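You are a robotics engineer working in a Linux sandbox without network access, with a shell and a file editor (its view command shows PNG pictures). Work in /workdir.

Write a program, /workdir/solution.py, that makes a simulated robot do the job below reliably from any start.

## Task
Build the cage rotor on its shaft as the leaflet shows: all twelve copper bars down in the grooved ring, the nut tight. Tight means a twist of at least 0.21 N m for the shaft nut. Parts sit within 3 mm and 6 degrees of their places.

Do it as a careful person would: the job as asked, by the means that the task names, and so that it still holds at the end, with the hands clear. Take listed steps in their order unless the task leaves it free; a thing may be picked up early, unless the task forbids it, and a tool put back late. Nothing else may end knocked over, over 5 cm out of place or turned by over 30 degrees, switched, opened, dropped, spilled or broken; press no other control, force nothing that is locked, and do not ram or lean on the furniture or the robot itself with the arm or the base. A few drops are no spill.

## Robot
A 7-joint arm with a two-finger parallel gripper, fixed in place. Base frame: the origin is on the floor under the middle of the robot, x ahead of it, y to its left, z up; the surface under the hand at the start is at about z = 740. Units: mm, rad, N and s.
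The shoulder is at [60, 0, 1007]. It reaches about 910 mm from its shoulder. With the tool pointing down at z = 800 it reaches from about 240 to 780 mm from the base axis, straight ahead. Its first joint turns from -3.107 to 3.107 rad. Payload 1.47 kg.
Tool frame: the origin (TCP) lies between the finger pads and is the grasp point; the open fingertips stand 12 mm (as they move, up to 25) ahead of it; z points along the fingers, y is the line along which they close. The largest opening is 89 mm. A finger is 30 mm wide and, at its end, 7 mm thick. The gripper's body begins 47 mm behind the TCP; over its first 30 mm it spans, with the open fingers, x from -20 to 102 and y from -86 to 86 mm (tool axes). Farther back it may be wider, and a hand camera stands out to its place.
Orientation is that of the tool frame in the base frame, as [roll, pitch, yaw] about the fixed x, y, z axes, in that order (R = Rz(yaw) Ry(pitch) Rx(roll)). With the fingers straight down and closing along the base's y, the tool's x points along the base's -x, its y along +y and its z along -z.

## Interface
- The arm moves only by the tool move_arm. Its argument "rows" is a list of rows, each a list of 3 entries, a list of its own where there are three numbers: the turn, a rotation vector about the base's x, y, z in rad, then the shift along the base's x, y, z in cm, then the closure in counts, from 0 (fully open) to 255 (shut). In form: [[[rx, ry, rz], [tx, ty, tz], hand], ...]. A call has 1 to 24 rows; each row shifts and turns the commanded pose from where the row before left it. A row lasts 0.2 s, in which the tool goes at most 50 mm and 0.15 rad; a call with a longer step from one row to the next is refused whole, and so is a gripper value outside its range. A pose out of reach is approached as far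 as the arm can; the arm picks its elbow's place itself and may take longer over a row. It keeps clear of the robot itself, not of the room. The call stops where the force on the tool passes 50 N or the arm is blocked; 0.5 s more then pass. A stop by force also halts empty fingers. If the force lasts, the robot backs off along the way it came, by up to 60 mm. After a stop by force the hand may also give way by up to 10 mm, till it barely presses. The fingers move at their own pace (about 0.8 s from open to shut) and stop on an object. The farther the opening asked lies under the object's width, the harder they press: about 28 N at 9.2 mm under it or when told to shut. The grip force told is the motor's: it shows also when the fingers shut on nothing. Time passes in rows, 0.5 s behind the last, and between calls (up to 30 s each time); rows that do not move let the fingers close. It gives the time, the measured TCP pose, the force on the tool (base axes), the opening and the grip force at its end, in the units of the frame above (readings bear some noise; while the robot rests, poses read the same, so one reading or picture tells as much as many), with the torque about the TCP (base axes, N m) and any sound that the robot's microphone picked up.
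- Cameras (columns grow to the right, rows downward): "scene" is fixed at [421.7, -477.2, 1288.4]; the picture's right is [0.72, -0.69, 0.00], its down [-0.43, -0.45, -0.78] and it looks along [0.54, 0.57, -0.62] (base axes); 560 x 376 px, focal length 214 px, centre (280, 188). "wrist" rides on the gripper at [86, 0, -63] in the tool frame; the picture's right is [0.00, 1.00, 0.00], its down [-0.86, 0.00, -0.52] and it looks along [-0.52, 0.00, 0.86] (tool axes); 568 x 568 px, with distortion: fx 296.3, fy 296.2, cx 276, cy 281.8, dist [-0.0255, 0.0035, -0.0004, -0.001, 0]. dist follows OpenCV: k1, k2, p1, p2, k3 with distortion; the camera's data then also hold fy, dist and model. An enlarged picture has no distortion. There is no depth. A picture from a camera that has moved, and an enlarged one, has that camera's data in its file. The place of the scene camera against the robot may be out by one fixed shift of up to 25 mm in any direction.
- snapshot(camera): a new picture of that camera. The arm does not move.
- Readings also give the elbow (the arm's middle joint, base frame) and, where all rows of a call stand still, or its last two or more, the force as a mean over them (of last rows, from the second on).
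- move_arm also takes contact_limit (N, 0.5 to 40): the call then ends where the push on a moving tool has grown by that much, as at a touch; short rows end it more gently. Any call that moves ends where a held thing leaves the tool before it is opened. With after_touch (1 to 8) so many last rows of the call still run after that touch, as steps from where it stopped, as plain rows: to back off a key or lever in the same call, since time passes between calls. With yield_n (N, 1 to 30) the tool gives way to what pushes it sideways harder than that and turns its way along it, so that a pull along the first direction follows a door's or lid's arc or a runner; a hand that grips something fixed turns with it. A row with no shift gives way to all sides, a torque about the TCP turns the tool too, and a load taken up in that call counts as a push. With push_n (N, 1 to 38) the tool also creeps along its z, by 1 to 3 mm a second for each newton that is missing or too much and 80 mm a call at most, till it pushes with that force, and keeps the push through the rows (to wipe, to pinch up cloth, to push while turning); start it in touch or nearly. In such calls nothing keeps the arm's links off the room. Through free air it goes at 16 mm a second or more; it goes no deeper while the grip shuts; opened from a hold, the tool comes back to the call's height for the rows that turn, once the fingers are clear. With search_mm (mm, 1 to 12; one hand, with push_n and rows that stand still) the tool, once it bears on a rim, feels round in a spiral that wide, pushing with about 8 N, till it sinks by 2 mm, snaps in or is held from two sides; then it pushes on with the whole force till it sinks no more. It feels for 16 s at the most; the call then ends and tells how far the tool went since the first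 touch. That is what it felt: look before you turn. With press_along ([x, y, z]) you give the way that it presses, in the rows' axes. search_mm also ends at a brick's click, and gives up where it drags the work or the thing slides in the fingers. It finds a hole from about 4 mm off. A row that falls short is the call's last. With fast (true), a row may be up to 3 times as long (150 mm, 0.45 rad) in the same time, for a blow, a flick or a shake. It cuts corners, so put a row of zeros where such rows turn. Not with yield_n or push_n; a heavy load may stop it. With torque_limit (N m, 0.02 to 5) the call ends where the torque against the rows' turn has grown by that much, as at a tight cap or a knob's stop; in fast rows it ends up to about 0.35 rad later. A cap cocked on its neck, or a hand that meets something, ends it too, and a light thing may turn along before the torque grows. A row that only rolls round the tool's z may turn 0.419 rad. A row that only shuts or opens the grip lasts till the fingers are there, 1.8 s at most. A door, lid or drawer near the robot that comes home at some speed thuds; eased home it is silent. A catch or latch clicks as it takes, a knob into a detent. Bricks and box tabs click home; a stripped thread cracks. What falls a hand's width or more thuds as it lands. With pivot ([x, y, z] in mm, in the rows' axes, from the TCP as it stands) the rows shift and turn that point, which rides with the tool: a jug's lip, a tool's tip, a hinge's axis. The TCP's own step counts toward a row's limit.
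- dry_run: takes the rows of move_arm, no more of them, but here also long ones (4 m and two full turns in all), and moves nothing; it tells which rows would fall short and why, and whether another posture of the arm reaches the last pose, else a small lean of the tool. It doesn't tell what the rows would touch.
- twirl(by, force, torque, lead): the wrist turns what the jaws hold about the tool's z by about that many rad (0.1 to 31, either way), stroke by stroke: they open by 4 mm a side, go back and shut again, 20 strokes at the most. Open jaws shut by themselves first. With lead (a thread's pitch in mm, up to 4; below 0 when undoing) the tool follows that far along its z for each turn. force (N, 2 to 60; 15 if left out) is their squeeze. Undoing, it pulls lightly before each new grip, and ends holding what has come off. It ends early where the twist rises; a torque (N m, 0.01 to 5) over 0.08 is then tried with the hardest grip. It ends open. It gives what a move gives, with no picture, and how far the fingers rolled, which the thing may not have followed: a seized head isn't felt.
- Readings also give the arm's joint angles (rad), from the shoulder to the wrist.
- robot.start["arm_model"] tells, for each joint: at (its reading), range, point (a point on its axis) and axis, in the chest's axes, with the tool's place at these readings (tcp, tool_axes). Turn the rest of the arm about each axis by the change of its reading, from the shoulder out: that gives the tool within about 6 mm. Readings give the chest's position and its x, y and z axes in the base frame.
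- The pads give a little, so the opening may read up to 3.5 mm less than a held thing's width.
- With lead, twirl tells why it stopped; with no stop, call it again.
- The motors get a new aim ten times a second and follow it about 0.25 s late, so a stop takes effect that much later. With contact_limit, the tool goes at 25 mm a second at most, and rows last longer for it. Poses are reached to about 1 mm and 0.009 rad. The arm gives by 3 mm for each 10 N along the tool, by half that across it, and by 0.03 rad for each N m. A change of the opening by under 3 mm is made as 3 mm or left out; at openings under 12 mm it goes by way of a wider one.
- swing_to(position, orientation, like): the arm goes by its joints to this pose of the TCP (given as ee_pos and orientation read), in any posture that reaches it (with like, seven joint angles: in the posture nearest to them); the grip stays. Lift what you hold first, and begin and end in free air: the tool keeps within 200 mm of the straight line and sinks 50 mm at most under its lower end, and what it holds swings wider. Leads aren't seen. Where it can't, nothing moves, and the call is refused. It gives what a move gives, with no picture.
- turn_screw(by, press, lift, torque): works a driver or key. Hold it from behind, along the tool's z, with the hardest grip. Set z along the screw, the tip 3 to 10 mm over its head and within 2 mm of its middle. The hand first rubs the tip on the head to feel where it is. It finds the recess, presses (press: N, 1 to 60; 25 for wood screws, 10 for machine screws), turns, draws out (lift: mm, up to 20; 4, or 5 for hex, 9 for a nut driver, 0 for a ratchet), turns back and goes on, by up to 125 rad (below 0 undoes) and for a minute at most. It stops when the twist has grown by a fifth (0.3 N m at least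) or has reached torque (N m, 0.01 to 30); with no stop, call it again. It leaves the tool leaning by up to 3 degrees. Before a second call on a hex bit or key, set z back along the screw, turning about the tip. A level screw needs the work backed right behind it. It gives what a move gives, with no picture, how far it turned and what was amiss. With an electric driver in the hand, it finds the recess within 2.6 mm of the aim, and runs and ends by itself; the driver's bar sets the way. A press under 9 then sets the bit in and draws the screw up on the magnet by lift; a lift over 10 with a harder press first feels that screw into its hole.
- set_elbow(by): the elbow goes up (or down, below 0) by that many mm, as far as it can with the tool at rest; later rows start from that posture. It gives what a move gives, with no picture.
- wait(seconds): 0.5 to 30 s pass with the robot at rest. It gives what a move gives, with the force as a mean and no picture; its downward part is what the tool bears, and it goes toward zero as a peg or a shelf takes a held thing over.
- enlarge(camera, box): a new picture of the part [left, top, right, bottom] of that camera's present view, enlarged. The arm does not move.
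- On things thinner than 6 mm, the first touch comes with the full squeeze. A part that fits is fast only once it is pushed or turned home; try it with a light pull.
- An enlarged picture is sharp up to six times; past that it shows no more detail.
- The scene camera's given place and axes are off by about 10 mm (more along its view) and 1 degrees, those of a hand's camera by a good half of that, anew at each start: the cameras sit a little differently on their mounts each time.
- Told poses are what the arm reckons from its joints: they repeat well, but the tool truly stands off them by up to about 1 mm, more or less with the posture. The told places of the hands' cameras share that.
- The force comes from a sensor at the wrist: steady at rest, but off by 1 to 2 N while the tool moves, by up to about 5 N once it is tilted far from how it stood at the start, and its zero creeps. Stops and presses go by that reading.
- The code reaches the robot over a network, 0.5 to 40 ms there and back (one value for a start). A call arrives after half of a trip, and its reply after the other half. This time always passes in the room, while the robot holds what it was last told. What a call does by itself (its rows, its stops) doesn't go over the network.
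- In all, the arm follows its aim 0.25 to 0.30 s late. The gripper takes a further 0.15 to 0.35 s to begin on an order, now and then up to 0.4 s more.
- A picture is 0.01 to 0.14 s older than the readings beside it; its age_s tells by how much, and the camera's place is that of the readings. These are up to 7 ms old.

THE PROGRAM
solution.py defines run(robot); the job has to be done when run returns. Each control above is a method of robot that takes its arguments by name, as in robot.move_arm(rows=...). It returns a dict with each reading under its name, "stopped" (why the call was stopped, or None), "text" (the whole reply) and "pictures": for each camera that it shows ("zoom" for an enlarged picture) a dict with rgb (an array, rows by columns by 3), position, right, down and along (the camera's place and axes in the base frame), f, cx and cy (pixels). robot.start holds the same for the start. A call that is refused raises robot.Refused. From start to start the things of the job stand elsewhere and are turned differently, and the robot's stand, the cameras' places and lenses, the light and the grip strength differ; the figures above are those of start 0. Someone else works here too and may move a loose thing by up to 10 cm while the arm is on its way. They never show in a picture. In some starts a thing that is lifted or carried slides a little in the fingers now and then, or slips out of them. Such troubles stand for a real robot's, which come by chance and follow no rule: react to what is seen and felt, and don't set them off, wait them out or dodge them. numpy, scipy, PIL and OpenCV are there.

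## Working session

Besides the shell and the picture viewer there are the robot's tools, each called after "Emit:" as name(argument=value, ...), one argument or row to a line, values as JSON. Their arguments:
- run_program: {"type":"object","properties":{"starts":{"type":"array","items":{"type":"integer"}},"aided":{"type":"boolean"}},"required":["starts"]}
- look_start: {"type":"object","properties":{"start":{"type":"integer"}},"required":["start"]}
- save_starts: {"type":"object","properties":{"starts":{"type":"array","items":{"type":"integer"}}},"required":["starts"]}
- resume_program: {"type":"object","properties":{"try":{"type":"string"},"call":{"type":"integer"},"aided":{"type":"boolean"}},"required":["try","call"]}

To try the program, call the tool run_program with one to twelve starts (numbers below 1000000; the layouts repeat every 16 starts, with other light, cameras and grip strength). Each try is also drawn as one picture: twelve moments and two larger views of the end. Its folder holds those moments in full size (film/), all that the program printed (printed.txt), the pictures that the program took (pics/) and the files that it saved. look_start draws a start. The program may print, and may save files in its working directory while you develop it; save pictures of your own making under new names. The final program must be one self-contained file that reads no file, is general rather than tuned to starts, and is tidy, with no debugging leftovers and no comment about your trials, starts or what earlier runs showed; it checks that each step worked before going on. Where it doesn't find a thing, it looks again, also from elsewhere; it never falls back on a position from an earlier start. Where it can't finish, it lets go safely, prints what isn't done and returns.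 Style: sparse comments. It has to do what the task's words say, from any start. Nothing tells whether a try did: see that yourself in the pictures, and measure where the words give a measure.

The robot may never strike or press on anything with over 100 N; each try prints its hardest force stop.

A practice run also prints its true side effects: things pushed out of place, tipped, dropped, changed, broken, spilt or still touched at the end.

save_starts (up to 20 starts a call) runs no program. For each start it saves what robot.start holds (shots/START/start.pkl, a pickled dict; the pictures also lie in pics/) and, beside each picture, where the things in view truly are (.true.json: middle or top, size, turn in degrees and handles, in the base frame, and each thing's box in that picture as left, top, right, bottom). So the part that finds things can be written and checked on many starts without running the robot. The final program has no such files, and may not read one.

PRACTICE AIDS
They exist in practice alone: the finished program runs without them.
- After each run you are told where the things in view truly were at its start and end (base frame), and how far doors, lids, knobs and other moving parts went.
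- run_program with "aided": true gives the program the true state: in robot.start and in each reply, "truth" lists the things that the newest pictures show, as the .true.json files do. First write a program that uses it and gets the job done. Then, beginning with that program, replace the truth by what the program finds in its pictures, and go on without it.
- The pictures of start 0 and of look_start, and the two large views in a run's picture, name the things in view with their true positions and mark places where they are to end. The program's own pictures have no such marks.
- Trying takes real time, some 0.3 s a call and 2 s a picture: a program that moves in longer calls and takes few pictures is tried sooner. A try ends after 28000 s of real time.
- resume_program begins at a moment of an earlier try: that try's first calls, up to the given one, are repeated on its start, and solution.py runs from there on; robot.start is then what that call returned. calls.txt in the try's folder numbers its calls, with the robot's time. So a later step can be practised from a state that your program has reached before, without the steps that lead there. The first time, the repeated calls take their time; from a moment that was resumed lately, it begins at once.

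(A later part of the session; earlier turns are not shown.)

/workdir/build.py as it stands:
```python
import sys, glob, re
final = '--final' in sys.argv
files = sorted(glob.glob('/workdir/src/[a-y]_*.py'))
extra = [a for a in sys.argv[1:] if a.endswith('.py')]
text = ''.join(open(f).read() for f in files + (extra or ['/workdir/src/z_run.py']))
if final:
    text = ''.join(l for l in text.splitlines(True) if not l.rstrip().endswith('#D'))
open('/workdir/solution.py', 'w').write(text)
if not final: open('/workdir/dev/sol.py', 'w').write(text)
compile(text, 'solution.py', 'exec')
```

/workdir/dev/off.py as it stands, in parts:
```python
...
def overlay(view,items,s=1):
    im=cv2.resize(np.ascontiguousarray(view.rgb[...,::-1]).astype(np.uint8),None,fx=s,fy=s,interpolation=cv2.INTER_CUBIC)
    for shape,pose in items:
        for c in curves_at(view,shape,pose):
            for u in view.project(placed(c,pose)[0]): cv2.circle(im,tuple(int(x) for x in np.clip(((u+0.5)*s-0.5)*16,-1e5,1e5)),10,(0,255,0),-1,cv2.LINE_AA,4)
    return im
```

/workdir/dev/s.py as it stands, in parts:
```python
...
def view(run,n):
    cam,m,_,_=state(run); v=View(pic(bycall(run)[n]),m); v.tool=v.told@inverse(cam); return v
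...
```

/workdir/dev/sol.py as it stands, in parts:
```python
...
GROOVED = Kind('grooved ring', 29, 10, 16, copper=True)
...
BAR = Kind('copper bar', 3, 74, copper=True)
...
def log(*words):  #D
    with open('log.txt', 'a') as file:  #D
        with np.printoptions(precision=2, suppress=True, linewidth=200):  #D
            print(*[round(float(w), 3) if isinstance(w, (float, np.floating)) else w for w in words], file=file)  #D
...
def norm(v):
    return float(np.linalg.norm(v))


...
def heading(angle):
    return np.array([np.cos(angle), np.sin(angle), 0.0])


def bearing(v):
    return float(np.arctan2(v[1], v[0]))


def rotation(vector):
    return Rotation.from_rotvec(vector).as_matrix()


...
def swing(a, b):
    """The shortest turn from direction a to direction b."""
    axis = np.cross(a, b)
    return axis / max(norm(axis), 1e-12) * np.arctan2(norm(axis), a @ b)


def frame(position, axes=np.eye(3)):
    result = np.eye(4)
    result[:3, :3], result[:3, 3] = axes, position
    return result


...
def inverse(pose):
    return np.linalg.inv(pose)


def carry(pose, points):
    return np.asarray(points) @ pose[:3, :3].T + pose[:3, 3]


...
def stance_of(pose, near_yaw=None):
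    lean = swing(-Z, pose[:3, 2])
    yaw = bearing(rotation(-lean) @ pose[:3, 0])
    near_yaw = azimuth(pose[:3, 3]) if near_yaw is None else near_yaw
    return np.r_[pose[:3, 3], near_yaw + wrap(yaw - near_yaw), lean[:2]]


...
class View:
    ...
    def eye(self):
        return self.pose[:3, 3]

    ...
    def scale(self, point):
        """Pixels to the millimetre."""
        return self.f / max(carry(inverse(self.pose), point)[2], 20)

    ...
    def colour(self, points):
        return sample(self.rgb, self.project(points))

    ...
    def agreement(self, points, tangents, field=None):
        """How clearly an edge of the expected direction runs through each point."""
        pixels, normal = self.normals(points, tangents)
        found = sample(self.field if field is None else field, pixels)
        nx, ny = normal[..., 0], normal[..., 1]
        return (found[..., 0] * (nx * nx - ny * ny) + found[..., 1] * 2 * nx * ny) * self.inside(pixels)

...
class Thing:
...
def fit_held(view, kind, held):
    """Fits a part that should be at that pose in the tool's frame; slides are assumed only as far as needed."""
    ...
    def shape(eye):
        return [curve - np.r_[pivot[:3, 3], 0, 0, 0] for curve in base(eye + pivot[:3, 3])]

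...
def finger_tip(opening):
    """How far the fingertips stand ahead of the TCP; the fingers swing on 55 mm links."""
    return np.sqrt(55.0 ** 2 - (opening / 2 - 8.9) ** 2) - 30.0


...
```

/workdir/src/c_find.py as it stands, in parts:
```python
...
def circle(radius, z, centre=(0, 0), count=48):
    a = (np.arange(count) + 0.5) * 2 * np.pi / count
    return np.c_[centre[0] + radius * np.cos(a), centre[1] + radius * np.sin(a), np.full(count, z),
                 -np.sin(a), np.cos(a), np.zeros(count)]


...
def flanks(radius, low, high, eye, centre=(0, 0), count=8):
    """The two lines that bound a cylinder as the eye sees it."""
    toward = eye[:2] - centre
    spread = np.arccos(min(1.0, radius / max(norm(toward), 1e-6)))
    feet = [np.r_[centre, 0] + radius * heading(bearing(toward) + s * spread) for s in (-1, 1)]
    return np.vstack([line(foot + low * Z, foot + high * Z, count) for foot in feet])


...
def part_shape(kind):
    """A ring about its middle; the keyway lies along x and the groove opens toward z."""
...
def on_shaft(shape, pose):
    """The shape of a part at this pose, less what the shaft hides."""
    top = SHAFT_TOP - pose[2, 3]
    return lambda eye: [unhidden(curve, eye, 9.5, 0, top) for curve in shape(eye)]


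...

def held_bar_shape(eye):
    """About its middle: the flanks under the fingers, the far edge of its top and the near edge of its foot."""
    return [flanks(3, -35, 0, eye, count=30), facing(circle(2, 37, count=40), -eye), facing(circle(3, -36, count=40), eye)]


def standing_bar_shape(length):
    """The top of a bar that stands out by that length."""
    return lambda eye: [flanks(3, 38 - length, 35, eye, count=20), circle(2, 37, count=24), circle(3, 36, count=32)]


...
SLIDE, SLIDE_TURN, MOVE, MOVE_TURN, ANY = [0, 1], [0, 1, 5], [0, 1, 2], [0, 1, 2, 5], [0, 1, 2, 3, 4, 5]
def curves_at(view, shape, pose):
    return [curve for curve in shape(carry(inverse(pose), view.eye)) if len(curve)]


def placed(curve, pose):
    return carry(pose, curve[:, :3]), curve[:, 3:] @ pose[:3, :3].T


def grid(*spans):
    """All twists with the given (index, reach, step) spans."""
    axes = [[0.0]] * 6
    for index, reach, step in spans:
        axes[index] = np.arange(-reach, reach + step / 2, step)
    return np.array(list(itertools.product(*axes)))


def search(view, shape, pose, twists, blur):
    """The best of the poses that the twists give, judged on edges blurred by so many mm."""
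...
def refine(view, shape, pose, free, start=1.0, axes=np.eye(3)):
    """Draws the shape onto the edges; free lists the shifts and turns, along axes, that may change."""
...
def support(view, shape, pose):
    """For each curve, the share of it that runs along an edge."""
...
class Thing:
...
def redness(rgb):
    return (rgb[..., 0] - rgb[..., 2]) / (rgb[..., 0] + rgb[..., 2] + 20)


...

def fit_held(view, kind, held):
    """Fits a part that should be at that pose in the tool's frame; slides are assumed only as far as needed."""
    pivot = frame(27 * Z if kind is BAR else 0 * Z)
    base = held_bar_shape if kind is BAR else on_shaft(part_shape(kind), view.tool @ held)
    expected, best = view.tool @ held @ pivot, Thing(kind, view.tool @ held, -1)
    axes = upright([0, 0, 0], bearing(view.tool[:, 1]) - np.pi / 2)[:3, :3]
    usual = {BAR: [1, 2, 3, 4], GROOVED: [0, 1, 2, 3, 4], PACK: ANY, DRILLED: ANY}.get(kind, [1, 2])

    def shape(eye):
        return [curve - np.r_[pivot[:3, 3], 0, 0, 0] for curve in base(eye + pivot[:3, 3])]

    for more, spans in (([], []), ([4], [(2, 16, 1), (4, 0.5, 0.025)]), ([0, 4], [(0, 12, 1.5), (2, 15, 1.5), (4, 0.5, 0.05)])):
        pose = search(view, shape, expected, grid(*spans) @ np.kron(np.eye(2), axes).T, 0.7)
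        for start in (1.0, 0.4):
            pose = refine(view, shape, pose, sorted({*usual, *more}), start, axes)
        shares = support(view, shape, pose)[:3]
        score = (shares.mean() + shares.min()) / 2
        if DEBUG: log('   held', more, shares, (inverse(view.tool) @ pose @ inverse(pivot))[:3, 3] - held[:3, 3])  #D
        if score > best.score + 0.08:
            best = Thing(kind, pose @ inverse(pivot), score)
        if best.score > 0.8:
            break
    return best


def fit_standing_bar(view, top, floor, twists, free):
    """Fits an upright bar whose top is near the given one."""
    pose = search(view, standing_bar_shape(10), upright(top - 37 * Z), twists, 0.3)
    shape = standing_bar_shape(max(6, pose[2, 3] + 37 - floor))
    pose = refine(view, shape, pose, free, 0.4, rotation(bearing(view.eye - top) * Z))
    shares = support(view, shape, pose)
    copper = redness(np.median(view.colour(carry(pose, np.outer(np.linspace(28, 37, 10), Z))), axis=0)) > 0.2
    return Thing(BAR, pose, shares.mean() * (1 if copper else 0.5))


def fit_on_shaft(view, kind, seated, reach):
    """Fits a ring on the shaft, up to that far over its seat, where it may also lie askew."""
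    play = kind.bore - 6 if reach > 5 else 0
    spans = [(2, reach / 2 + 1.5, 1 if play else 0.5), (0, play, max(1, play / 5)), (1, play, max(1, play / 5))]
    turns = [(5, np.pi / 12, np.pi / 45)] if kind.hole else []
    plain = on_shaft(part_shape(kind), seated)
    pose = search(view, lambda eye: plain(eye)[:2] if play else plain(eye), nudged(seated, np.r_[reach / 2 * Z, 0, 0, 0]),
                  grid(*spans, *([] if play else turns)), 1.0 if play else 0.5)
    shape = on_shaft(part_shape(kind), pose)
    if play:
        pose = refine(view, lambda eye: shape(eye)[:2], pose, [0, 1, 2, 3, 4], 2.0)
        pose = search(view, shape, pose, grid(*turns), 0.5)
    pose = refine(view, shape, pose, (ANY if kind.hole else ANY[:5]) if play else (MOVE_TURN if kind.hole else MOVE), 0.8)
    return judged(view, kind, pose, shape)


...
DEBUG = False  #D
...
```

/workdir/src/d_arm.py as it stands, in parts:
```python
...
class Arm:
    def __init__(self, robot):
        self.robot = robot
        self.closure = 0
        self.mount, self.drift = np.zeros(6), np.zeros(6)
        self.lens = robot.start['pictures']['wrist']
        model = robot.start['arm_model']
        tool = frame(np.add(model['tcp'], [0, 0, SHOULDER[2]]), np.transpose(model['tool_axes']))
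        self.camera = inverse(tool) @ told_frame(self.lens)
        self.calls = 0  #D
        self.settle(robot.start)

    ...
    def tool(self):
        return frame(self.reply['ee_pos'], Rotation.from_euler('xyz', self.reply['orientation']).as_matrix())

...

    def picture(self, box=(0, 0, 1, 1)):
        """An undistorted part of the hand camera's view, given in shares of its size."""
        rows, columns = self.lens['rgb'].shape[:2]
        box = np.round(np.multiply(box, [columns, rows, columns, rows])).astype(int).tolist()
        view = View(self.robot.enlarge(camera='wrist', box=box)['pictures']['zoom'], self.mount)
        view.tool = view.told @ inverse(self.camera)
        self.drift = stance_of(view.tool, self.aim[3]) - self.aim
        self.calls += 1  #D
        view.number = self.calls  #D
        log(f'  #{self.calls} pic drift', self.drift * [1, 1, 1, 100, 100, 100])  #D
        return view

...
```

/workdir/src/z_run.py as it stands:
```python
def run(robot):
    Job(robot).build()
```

View /workdir/runs/010_start2/film.png

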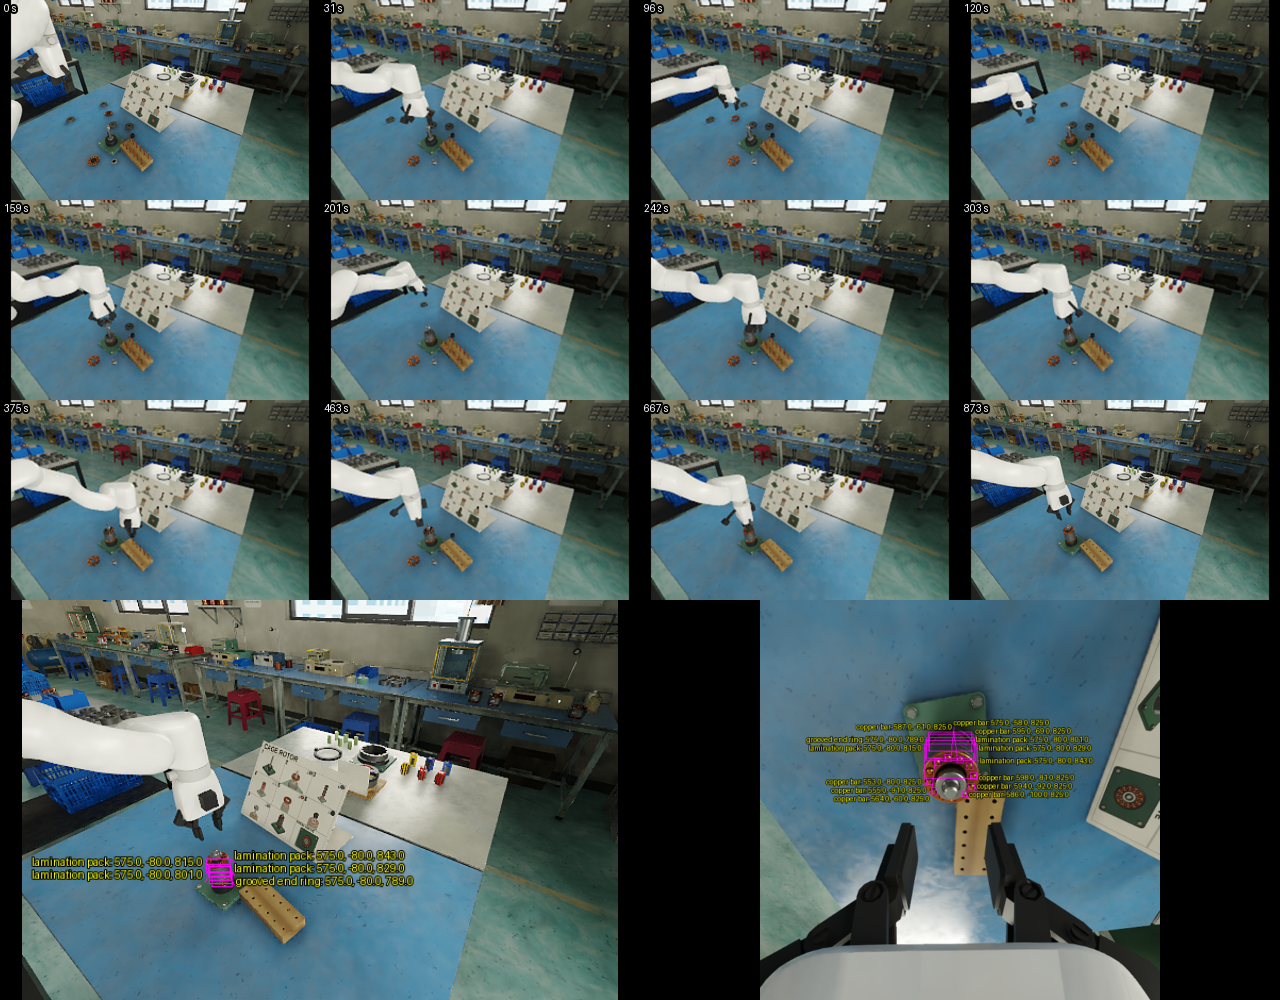

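```bash
cd /workdir; sed -n 241,330p runs/010_start1/log.txt | cut -c1-250; grep -n "twirl" runs/010_start2/log.txt | cut -c1-400
```

```text
  #155 pic drift [-2.36  4.24  1.62 -0.18  0.08 -0.21]
in hand copper bar 0.817 [-9.84 -0.22 45.48] [-2.84 -0.22  2.8 ] [-0.19  2.22 -0.  ]
  #156 t252 mv [ 609.71 -163.98  934.45   -2.1     0.03   -0.02] err [-1.61  3.98  0.75] F [-0.4 -0.1  0.1] op 5.9 26.8
  #157 pic drift [-2.01  3.91  0.93 -0.25 -0.61 -0.39]
in hand copper bar 0.794 [-9.67 -0.19 45.33] [ 0.17  0.02 -0.16] [ 0.01 -0.09  0.  ]
   feed from 853.446 to 806.628 fix [-0.21  0.53  0.    0.04  0.28  0.13] aside [0. 0. 0. 0. 0. 0.]
  #158 t255 mv [ 609.5  -163.45  887.63   -2.1     0.04   -0.01] err [-1.    4.85 20.87] F [-0.1  1.9 -1.9] op 5.9 26.8 stopped in row 11: the force on the tool changed by as much as was ask
TOUCH at 827.501 [ 0.3  2.  -2. ]
  #159 t256 mv [ 609.5  -163.45  911.51   -2.1     0.04   -0.01] err [-1.1   4.25  0.49] F [-0.1  2.2 -2.1] op 5.9 26.7
  #160 pic drift [-1.48  4.74  0.66 -0.25  0.03 -0.79]
   feed from 830.224 to 806.628 fix [-0.54 -0.82  0.   -0.   -0.32  0.2 ] aside [-0.31 -0.26  0.    0.    0.    0.  ]
  #161 t258 mv [ 608.66 -164.54  887.91   -2.1     0.03   -0.01] err [-0.66  4.64 23.09] F [ 0.4  2.6 -2.6] op 5.9 27.5 stopped in row 5: the force on the tool changed by as much as was aske
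TOUCH at 830.224 [ 0.8  2.7 -2.7]
  #162 t259 mv [ 609.5  -163.45  914.51   -2.1     0.04   -0.01] err [-2.1   3.75 -1.31] F [ 1.8  2.5 -3.5] op 5.9 26.9
  #163 pic drift [-2.83  3.98 -1.36  0.29 -0.63 -0.53]
   feed from 831.203 to 806.628 fix [ 0.82 -0.06  0.   -0.27  0.01  0.07] aside [ 0.68  0.99  0.   -0.    0.    0.  ]
  #164 t260 mv [ 611.   -162.52  889.93   -2.11    0.04   -0.01] err [-2.3   3.42 18.57] F [ 0.   1.6 -3.5] op 5.9 26.7 stopped in row 6: the force on the tool changed by as much as was aske
TOUCH at 825.157 [ 0.4  1.7 -3.6]
  #165 t262 mv [ 611.   -162.52  911.46   -2.11    0.04   -0.01] err [-2.2   3.42 -0.06] F [ 0.   2.7 -3.9] op 5.9 26.8
  #166 pic drift [-2.49  3.49  0.03  0.04 -1.18  0.56]
   feed from 829.552 to 806.628 fix [-1.02 -0.51  0.    0.13  0.27 -0.55] aside [0.75 0.01 0.   0.   0.   0.  ]
  #167 t263 mv [ 610.73 -163.02  888.53   -2.1     0.04   -0.02] err [-2.03  3.52 21.77] F [-0.4  2.6 -1.9] op 5.9 26.8 stopped in row 5: the force on the tool changed by as much as was aske
TOUCH at 829.552 [ 0.   2.7 -2. ]
  #168 t264 mv [ 611.   -162.52  914.46   -2.11    0.04   -0.01] err [-2.5   2.92 -3.46] F [-0.4  3.1 -4.4] op 5.9 27.3
  #169 pic drift [-2.97  3.14 -3.37  0.1  -0.47 -0.7 ]
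   feed from 829.152 to 806.628 fix [-0.54 -0.15  0.    0.09 -0.08  0.08] aside [-0.69  0.89  0.   -0.    0.    0.  ]
  #170 t266 mv [ 609.77 -161.79  891.93   -2.1     0.04   -0.01] err [-1.57  2.79 16.67] F [ 0.1  2.2 -2.3] op 5.9 27.2 stopped in row 5: the force on the tool changed by as much as was aske
TOUCH at 823.324 [ 0.5  2.3 -2.4]
  #171 t267 mv [ 609.77 -161.79  911.63   -2.1     0.04   -0.01] err [-1.97  2.99 -1.13] F [ 2.1  2.5 -4.5] op 5.9 26.6
  #172 pic drift [-2.41  3.33 -1.28  0.11  0.08 -1.  ]
   feed from 828.413 to 806.628 fix [ 0.13 -1.07  0.   -0.   -0.28  0.15] aside [-0.39 -0.9   0.    0.    0.    0.  ]
  #173 t268 mv [ 609.51 -163.77  889.85   -2.1     0.03   -0.01] err [-1.21  3.87 19.75] F [ 0.4  4.1 -0.5] op 5.9 26.9 stopped in row 5: the force on the tool changed by as much as was aske
TOUCH at 828.413 [ 0.8  4.2 -0.6]
  #174 t269 mv [ 609.77 -161.79  914.63   -2.1     0.04   -0.01] err [-1.77  2.49 -3.83] F [ 2.6  4.2 -3.5] op 5.9 26.7
  #175 pic drift [-2.21  2.55 -3.71 -0.08 -0.41 -1.09]
   feed from 828.98 to 806.628 fix [-0.07 -0.3   0.    0.09 -0.03  0.2 ] aside [ 1.21  1.93  0.   -0.    0.    0.  ]
  #176 t271 mv [ 610.91 -160.16  892.28   -2.1     0.04   -0.01] err [-2.21  1.06 16.02] F [ 0.7  3.1 -2.5] op 5.9 27.1 stopped in row 5: the force on the tool changed by as much as was aske
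TOUCH at 822.608 [ 1.1  3.2 -2.6]
  #177 t272 mv [ 610.91 -160.16  911.26   -2.1     0.04   -0.01] err [-2.71  1.16 -0.96] F [ 0.8  2.9 -5. ] op 5.9 27.1
STOPPED a bar would not go in
  #178 t274 mv [ 610.91 -160.16 1033.     -2.1     0.04   -0.01] err [-3.41 -0.04  1.4 ] F [-0.7 -0.1  0. ] op 5.9 27.0
579:  #375 twirl 592.8 [575.3  -79.8  896.6   -3.34  -0.    -0.01] 19.024 None : 7
587:  #382 twirl 666.7 [575.2  -80.   892.6   -3.35   0.01   0.  ] 19.024 None : 7
595:  #389 twirl 690.6 [576.1  -80.7  892.7   -0.76  -0.    -0.01] 0.367 the twist at the wrist rose to the torque asked for : 2
604:  #396 twirl 746.4 [575.1  -79.6  892.1   -0.86   0.    -0.  ] 6.493 the twist at the wrist rose to the torque asked for : 6
613:  #403 twirl 814.9 [575.3  -78.6  893.1   -3.79   0.     0.  ] 12.758 None : 8
622:  #411 twirl 870.8 [575.3  -79.4  893.7    1.42   0.01  -0.01] 5.707 the twist at the wrist rose to the torque asked for : 5
```

```bash
cd /workdir/dev; cat > t2.py <<'E'
from s import *
ims=[]
for run,n in (('010_start1',108),('010_start1',124),('010_start1',155),('010_start2',258)):
    v=view(run,n); held=frame([-7,0,finger_tip(6)-19+37],np.diag([1.,-1,-1]))
    s=fit_held(v,BAR,held); c=inverse(v.tool)@s.pose
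    print(run,n,round(s.score,2),carry(c,37*Z)-carry(held,37*Z),carry(c,-37*Z)-carry(held,-37*Z), v.rgb.shape)
    ims.append(overlay(v,[(held_bar_shape,s.pose)],640/v.rgb.shape[0]))
cv2.imwrite('../v/a.png',np.vstack([np.hstack(ims[:2]),np.hstack(ims[2:])]))
E
cd ..; python3 build.py; cd dev; python3 t2.py
```

```text
010_start1 108 0.64 [ 0.14 -0.25  2.25] [-0.84 -0.04  2.24] (568, 568, 3)
010_start1 124 0.82 [-0.76 -0.09  0.36] [4.92 0.46 0.14] (568, 568, 3)
010_start1 155 0.82 [-0.03  0.1   0.11] [0.22 0.03 0.11] (568, 568, 3)
010_start2 258 0.98 [-0.48 -0.28 -0.27] [ 3.   -0.06 -0.35] (568, 568, 3)
```

View /workdir/v/a.png

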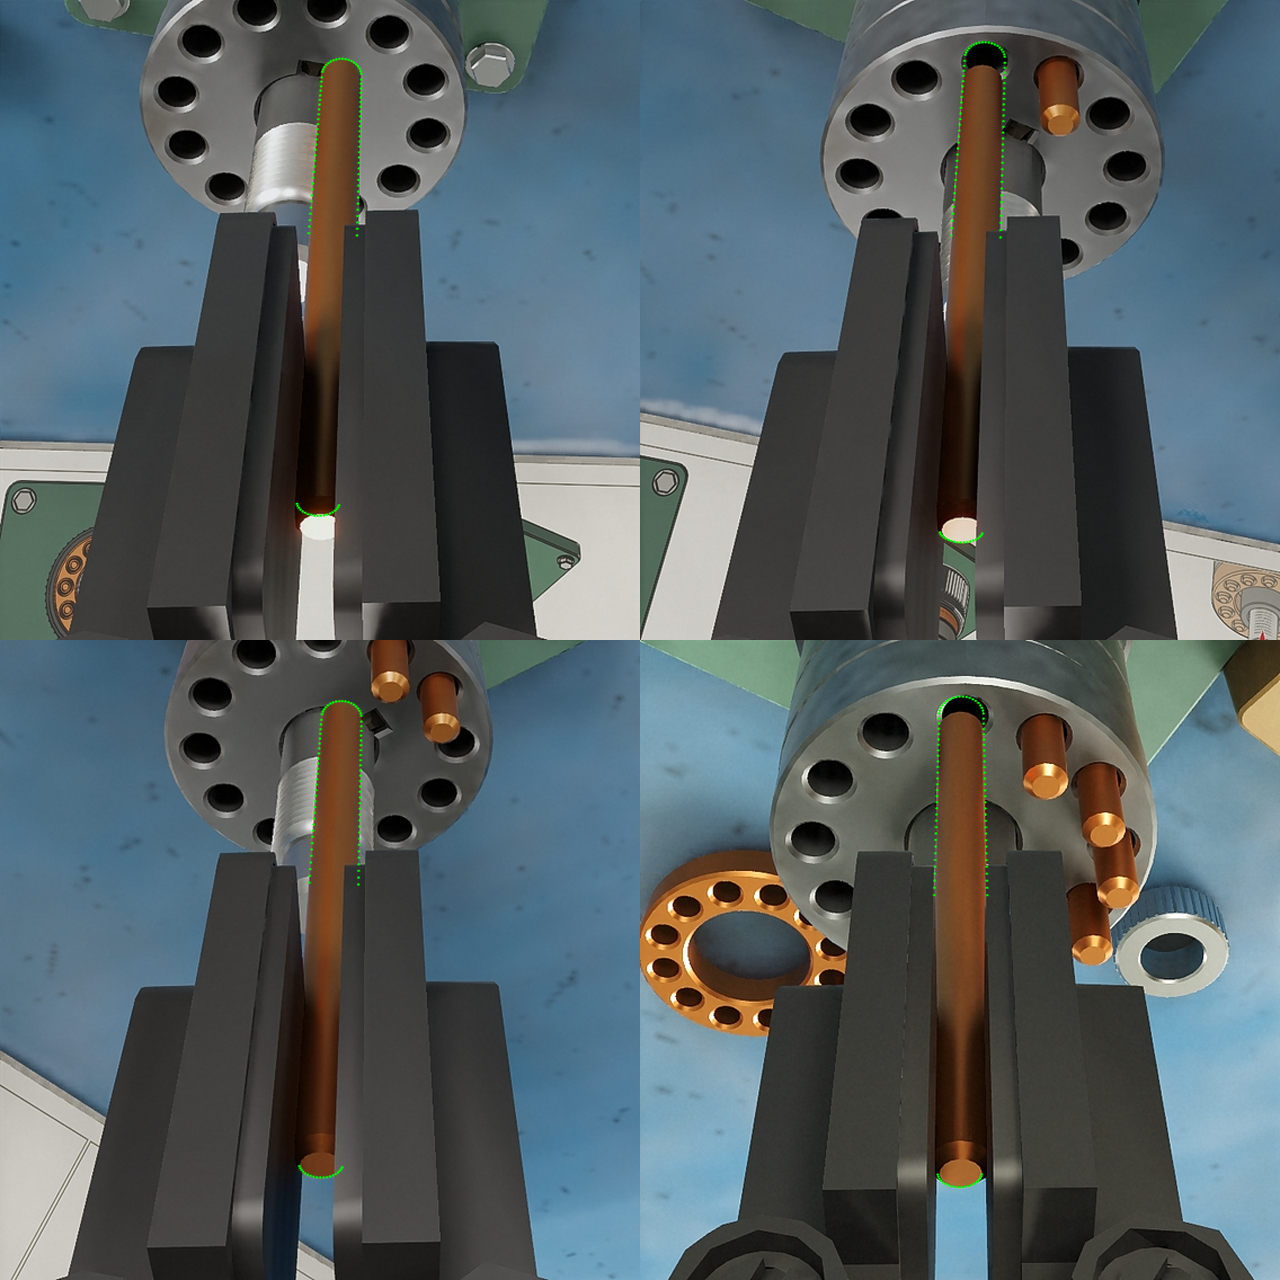

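```bash
cd /workdir; cp -r src /workdir/dev/src_0930; python3 - <<'E'
import re
def sub(path, old, new, count=1):
    t=open(path).read(); assert t.count(old)>=1, (path, old); open(path,'w').write(t.replace(old,new) if count==0 else t.replace(old,new,count))
def cut(path, start, end, new):
    t=open(path).read(); a=t.index(start); b=t.index(end,a); open(path,'w').write(t[:a]+new+t[b:])
F='src/c_find.py'
cut(F,'def held_bar_shape','def standing_bar_shape','''def held_bar_shape(eye):
    """About its middle: the flanks under the fingers, and its top."""
    return [flanks(3, -35, 0, eye, count=30), circle(2, 37, count=24)]


''')
cut(F,'def fit_held(','def fit_standing_bar','''def level_axes(tool):
    """Upright axes whose y is the line along which the fingers close."""
    return rotation((bearing(tool[:, 1]) - np.pi / 2) * Z)


def fit_held_ring(view, kind, held):
    """Fits a ring that should be at that pose in the tool's frame; slides are assumed only as far as needed."""
    expected, axes = view.tool @ held, level_axes(view.tool)
    shape, best = on_shaft(part_shape(kind), expected), Thing(kind, expected, -1)
    usual = ANY if kind.hole else ANY[:5] if kind is GROOVED else [1, 2]
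    for more, spans in (([], []), ([4], [(2, 16, 1), (4, 0.5, 0.025)]), ([0, 4], [(0, 12, 1.5), (2, 15, 1.5), (4, 0.5, 0.05)])):
        pose = search(view, shape, expected, grid(*spans) @ np.kron(np.eye(2), axes).T, 0.7)
        for start in (1.0, 0.4):
            pose = refine(view, shape, pose, sorted({*usual, *more}), start, axes)
        shares = support(view, shape, pose)[:3]
        score = (shares.mean() + shares.min()) / 2
        if DEBUG: log('   held', more, shares, (inverse(view.tool) @ pose)[:3, 3] - held[:3, 3])  #D
        if score > best.score + 0.08:
            best = Thing(kind, pose, score)
        if best.score > 0.8:
            break
    return best


def fit_held_bar(view, held):
    """The end of the copper shows the line of sight to the foot; the top shows how the bar has swung."""
    pose = view.tool @ held
    heights, window = np.arange(-80, 5, 0.2), np.r_[np.ones(40), -np.ones(40)] / 40
    front = 3 * heading(bearing(carry(inverse(pose), view.eye))) + np.outer(heights, Z)
    contrast = np.convolve(np.clip(5 * redness(view.colour(carry(pose, front))) - 0.5, 0, 1), window, 'valid')
    slide = heights[contrast.argmax() + 40] + 35.9
    foot, grip = carry(pose, np.outer([slide - 37, 27], Z))

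    def swung(depth):
        end = foot + depth * (foot - view.eye) / norm(foot - view.eye)
        axes = rotation(swing(pose[:3, 2], grip - end)) @ pose[:3, :3]
        return frame(end + 37 * axes[:, 2], axes)

    def match(depth):
        curves = curves_at(view, held_bar_shape, swung(depth))
        return sum(view.agreement(*placed(curve, swung(depth)), field).mean() for curve in curves) - 0.004 * abs(depth)

    field = cv2.GaussianBlur(view.field, (0, 0), 0.2 * view.scale(grip))
    depth = max(np.arange(-30, 30, 0.25), key=match) if abs(slide) > 1.5 else 0.0
    if DEBUG: log('   slide', slide, 'depth', depth, contrast.max(), match(depth), match(0))  #D
    found = refine(view, lambda eye: held_bar_shape(eye)[:1], swung(depth), [1], 0.5, level_axes(view.tool))
    return Thing(BAR, found, contrast.max())


''')
sub(F,"spans = [(2, reach / 2 + 1.5, 1 if play else 0.5),","spans = [(2, reach / 2 + 1.5, 1 if play else 0.5),")
A='src/d_arm.py'
sub(A,"self.mount, self.drift = np.zeros(6), np.zeros(6)","self.mount = np.zeros(6)")
sub(A,'''"""An undistorted part of the hand camera's view, given in shares of its size."""''','''"""An undistorted part of the hand camera's view; its data also tell exactly where the tool stands."""''')
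sub(A,"        self.drift = stance_of(view.tool, self.aim[3]) - self.aim\n","        drift = stance_of(view.tool, self.aim[3]) - self.aim  #D\n        self.aim = stance_of(view.tool, self.aim[3])\n")
sub(A,"self.drift * [1, 1, 1, 100","drift * [1, 1, 1, 100")
sub(A,"def picture(self, box=(0, 0, 1, 1)):","def picture(self, box=(0.4, 0.4, 0.6, 0.6)):")
E
cd dev; cat > t2.py <<'E'
from s import *
sol.DEBUG=False
for run,grip,aside in (('008_start0',14,5),('010_start1',19,7),('010_start2',19,7)):
    L=open(f'/workdir/runs/{run}/log.txt').read().split('\n')
    ns=[int(re.search(r'#(\d+)',L[i-1]).group(1)) for i,l in enumerate(L) if l.startswith(('bar in hand','in hand copper'))]
    held=frame([-aside,0,finger_tip(6)-grip+37],np.diag([1.,-1,-1]))
    for n in ns[::1 if run=='010_start1' else 3]:
        v=view(run,n); out=[]
        for dz,pitch in ((0,0),(5,0),(0,0.1),(-6,-0.15)):
            h=held@frame((27+dz)*Z,rotation(pitch*Y))@frame(-27*Z)
            t=time.time(); s=fit_held_bar(v,h); c=inverse(v.tool)@s.pose
            out+=[(carry(c,-37*Z)-carry(held,-37*Z)).round(1)]
        print(run,n,round(s.score,2),*out,round(time.time()-t,1))
E
cd ..; python3 build.py; cd dev; python3 t2.py
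```

```text
008_start0 139 0.99 [ 0.  -0.3  0.3] [-0.1 -0.3  0.5] [-0.2 -0.2  0.4] [ 0.4 -0.4  0.4] 0.3
008_start0 184 0.98 [ 1.6 -0.2  0.7] [ 1.6 -0.2  0.7] [ 1.5 -0.1  0.7] [ 1.8 -0.3  0.9] 0.6
008_start0 233 0.99 [-0.   0.2 -0.5] [ 0.1  0.2 -0.7] [ 0.1  0.3 -0.8] [ 0.3  0.1 -0.7] 0.3
008_start0 278 0.99 [ 0.9 -0.   1.2] [ 0.9 -0.   1.2] [0.7 0.  1.2] [ 1.  -0.2  1.3] 0.3
010_start1 108 0.99 [ 0.  -0.   0.9] [ 0.7  0.  -0.1] [ 0.6  0.2 -0.1] [ 1.  -0.1  0.1] 0.3
010_start1 110 0.99 [-0.  -0.   1.5] [1. 0. 0.] [0.9 0.2 0. ] [ 1.3 -0.1  0.1] 0.3
010_start1 122 0.99 [ 0.  -0.   1.3] [0.8 0.  0.1] [0.5 0.2 0.1] [ 1.1 -0.2  0.1] 0.3
010_start1 124 0.99 [ 0.  -0.   1.5] [1.  0.1 0. ] [1.  0.2 0. ] [ 1.3 -0.1  0.1] 0.2
010_start1 155 0.99 [-0.   0.   0.5] [0.3 0.1 0.1] [ 0.2  0.2 -0.1] [ 0.6 -0.1  0.1] 0.2
010_start1 157 0.99 [-0.   0.   0.9] [0.6 0.1 0.1] [0.4 0.3 0.1] [ 1.  -0.1  0.1] 0.6
010_start2 146 0.99 [-0.  -0.2 -0.1] [ 0.4 -0.2 -0.7] [ 0.2 -0.1 -0.7] [ 0.5 -0.2 -0.5] 0.3
010_start2 162 0.99 [ 0.  -0.2  0.5] [ 0.3 -0.2  0.1] [ 0.1 -0.2  0.1] [ 0.5 -0.2  0.1] 0.3
010_start2 188 0.99 [ 1.6 -0.2  0.2] [ 1.7 -0.2 -0.1] [ 1.6 -0.2  0.1] [ 1.9 -0.2  0.2] 0.6
010_start2 204 0.99 [ 1.1 -0.2  0. ] [ 1.1 -0.2  0. ] [ 1.  -0.2 -0. ] [ 1.2 -0.2  0.3] 0.5
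010_start2 242 0.99 [ 0.  -0.2  0.3] [ 0.5 -0.2 -0.5] [ 0.4 -0.2 -0.5] [ 0.8 -0.2 -0.3] 0.3
010_start2 258 0.99 [ 0.  -0.2  0.7] [ 0.9 -0.2 -0.8] [ 0.8 -0.2 -0.6] [ 1.1 -0.2 -0.5] 0.4
010_start2 275 1.0 [-0.  -0.4 -0.1] [ 0.3 -0.4 -0.5] [ 0.1 -0.4 -0.5] [ 0.5 -0.4 -0.5] 0.6
010_start2 301 0.99 [-0.  -0.2  0.3] [ 0.3 -0.2 -0.1] [ 0.2 -0.2 -0.1] [ 0.5 -0.2  0.1] 0.2
010_start2 317 0.98 [-0.  -0.3  0.3] [ 0.4 -0.3 -0.3] [ 0.4 -0.3 -0.3] [ 0.6 -0.3 -0.1] 0.7
```

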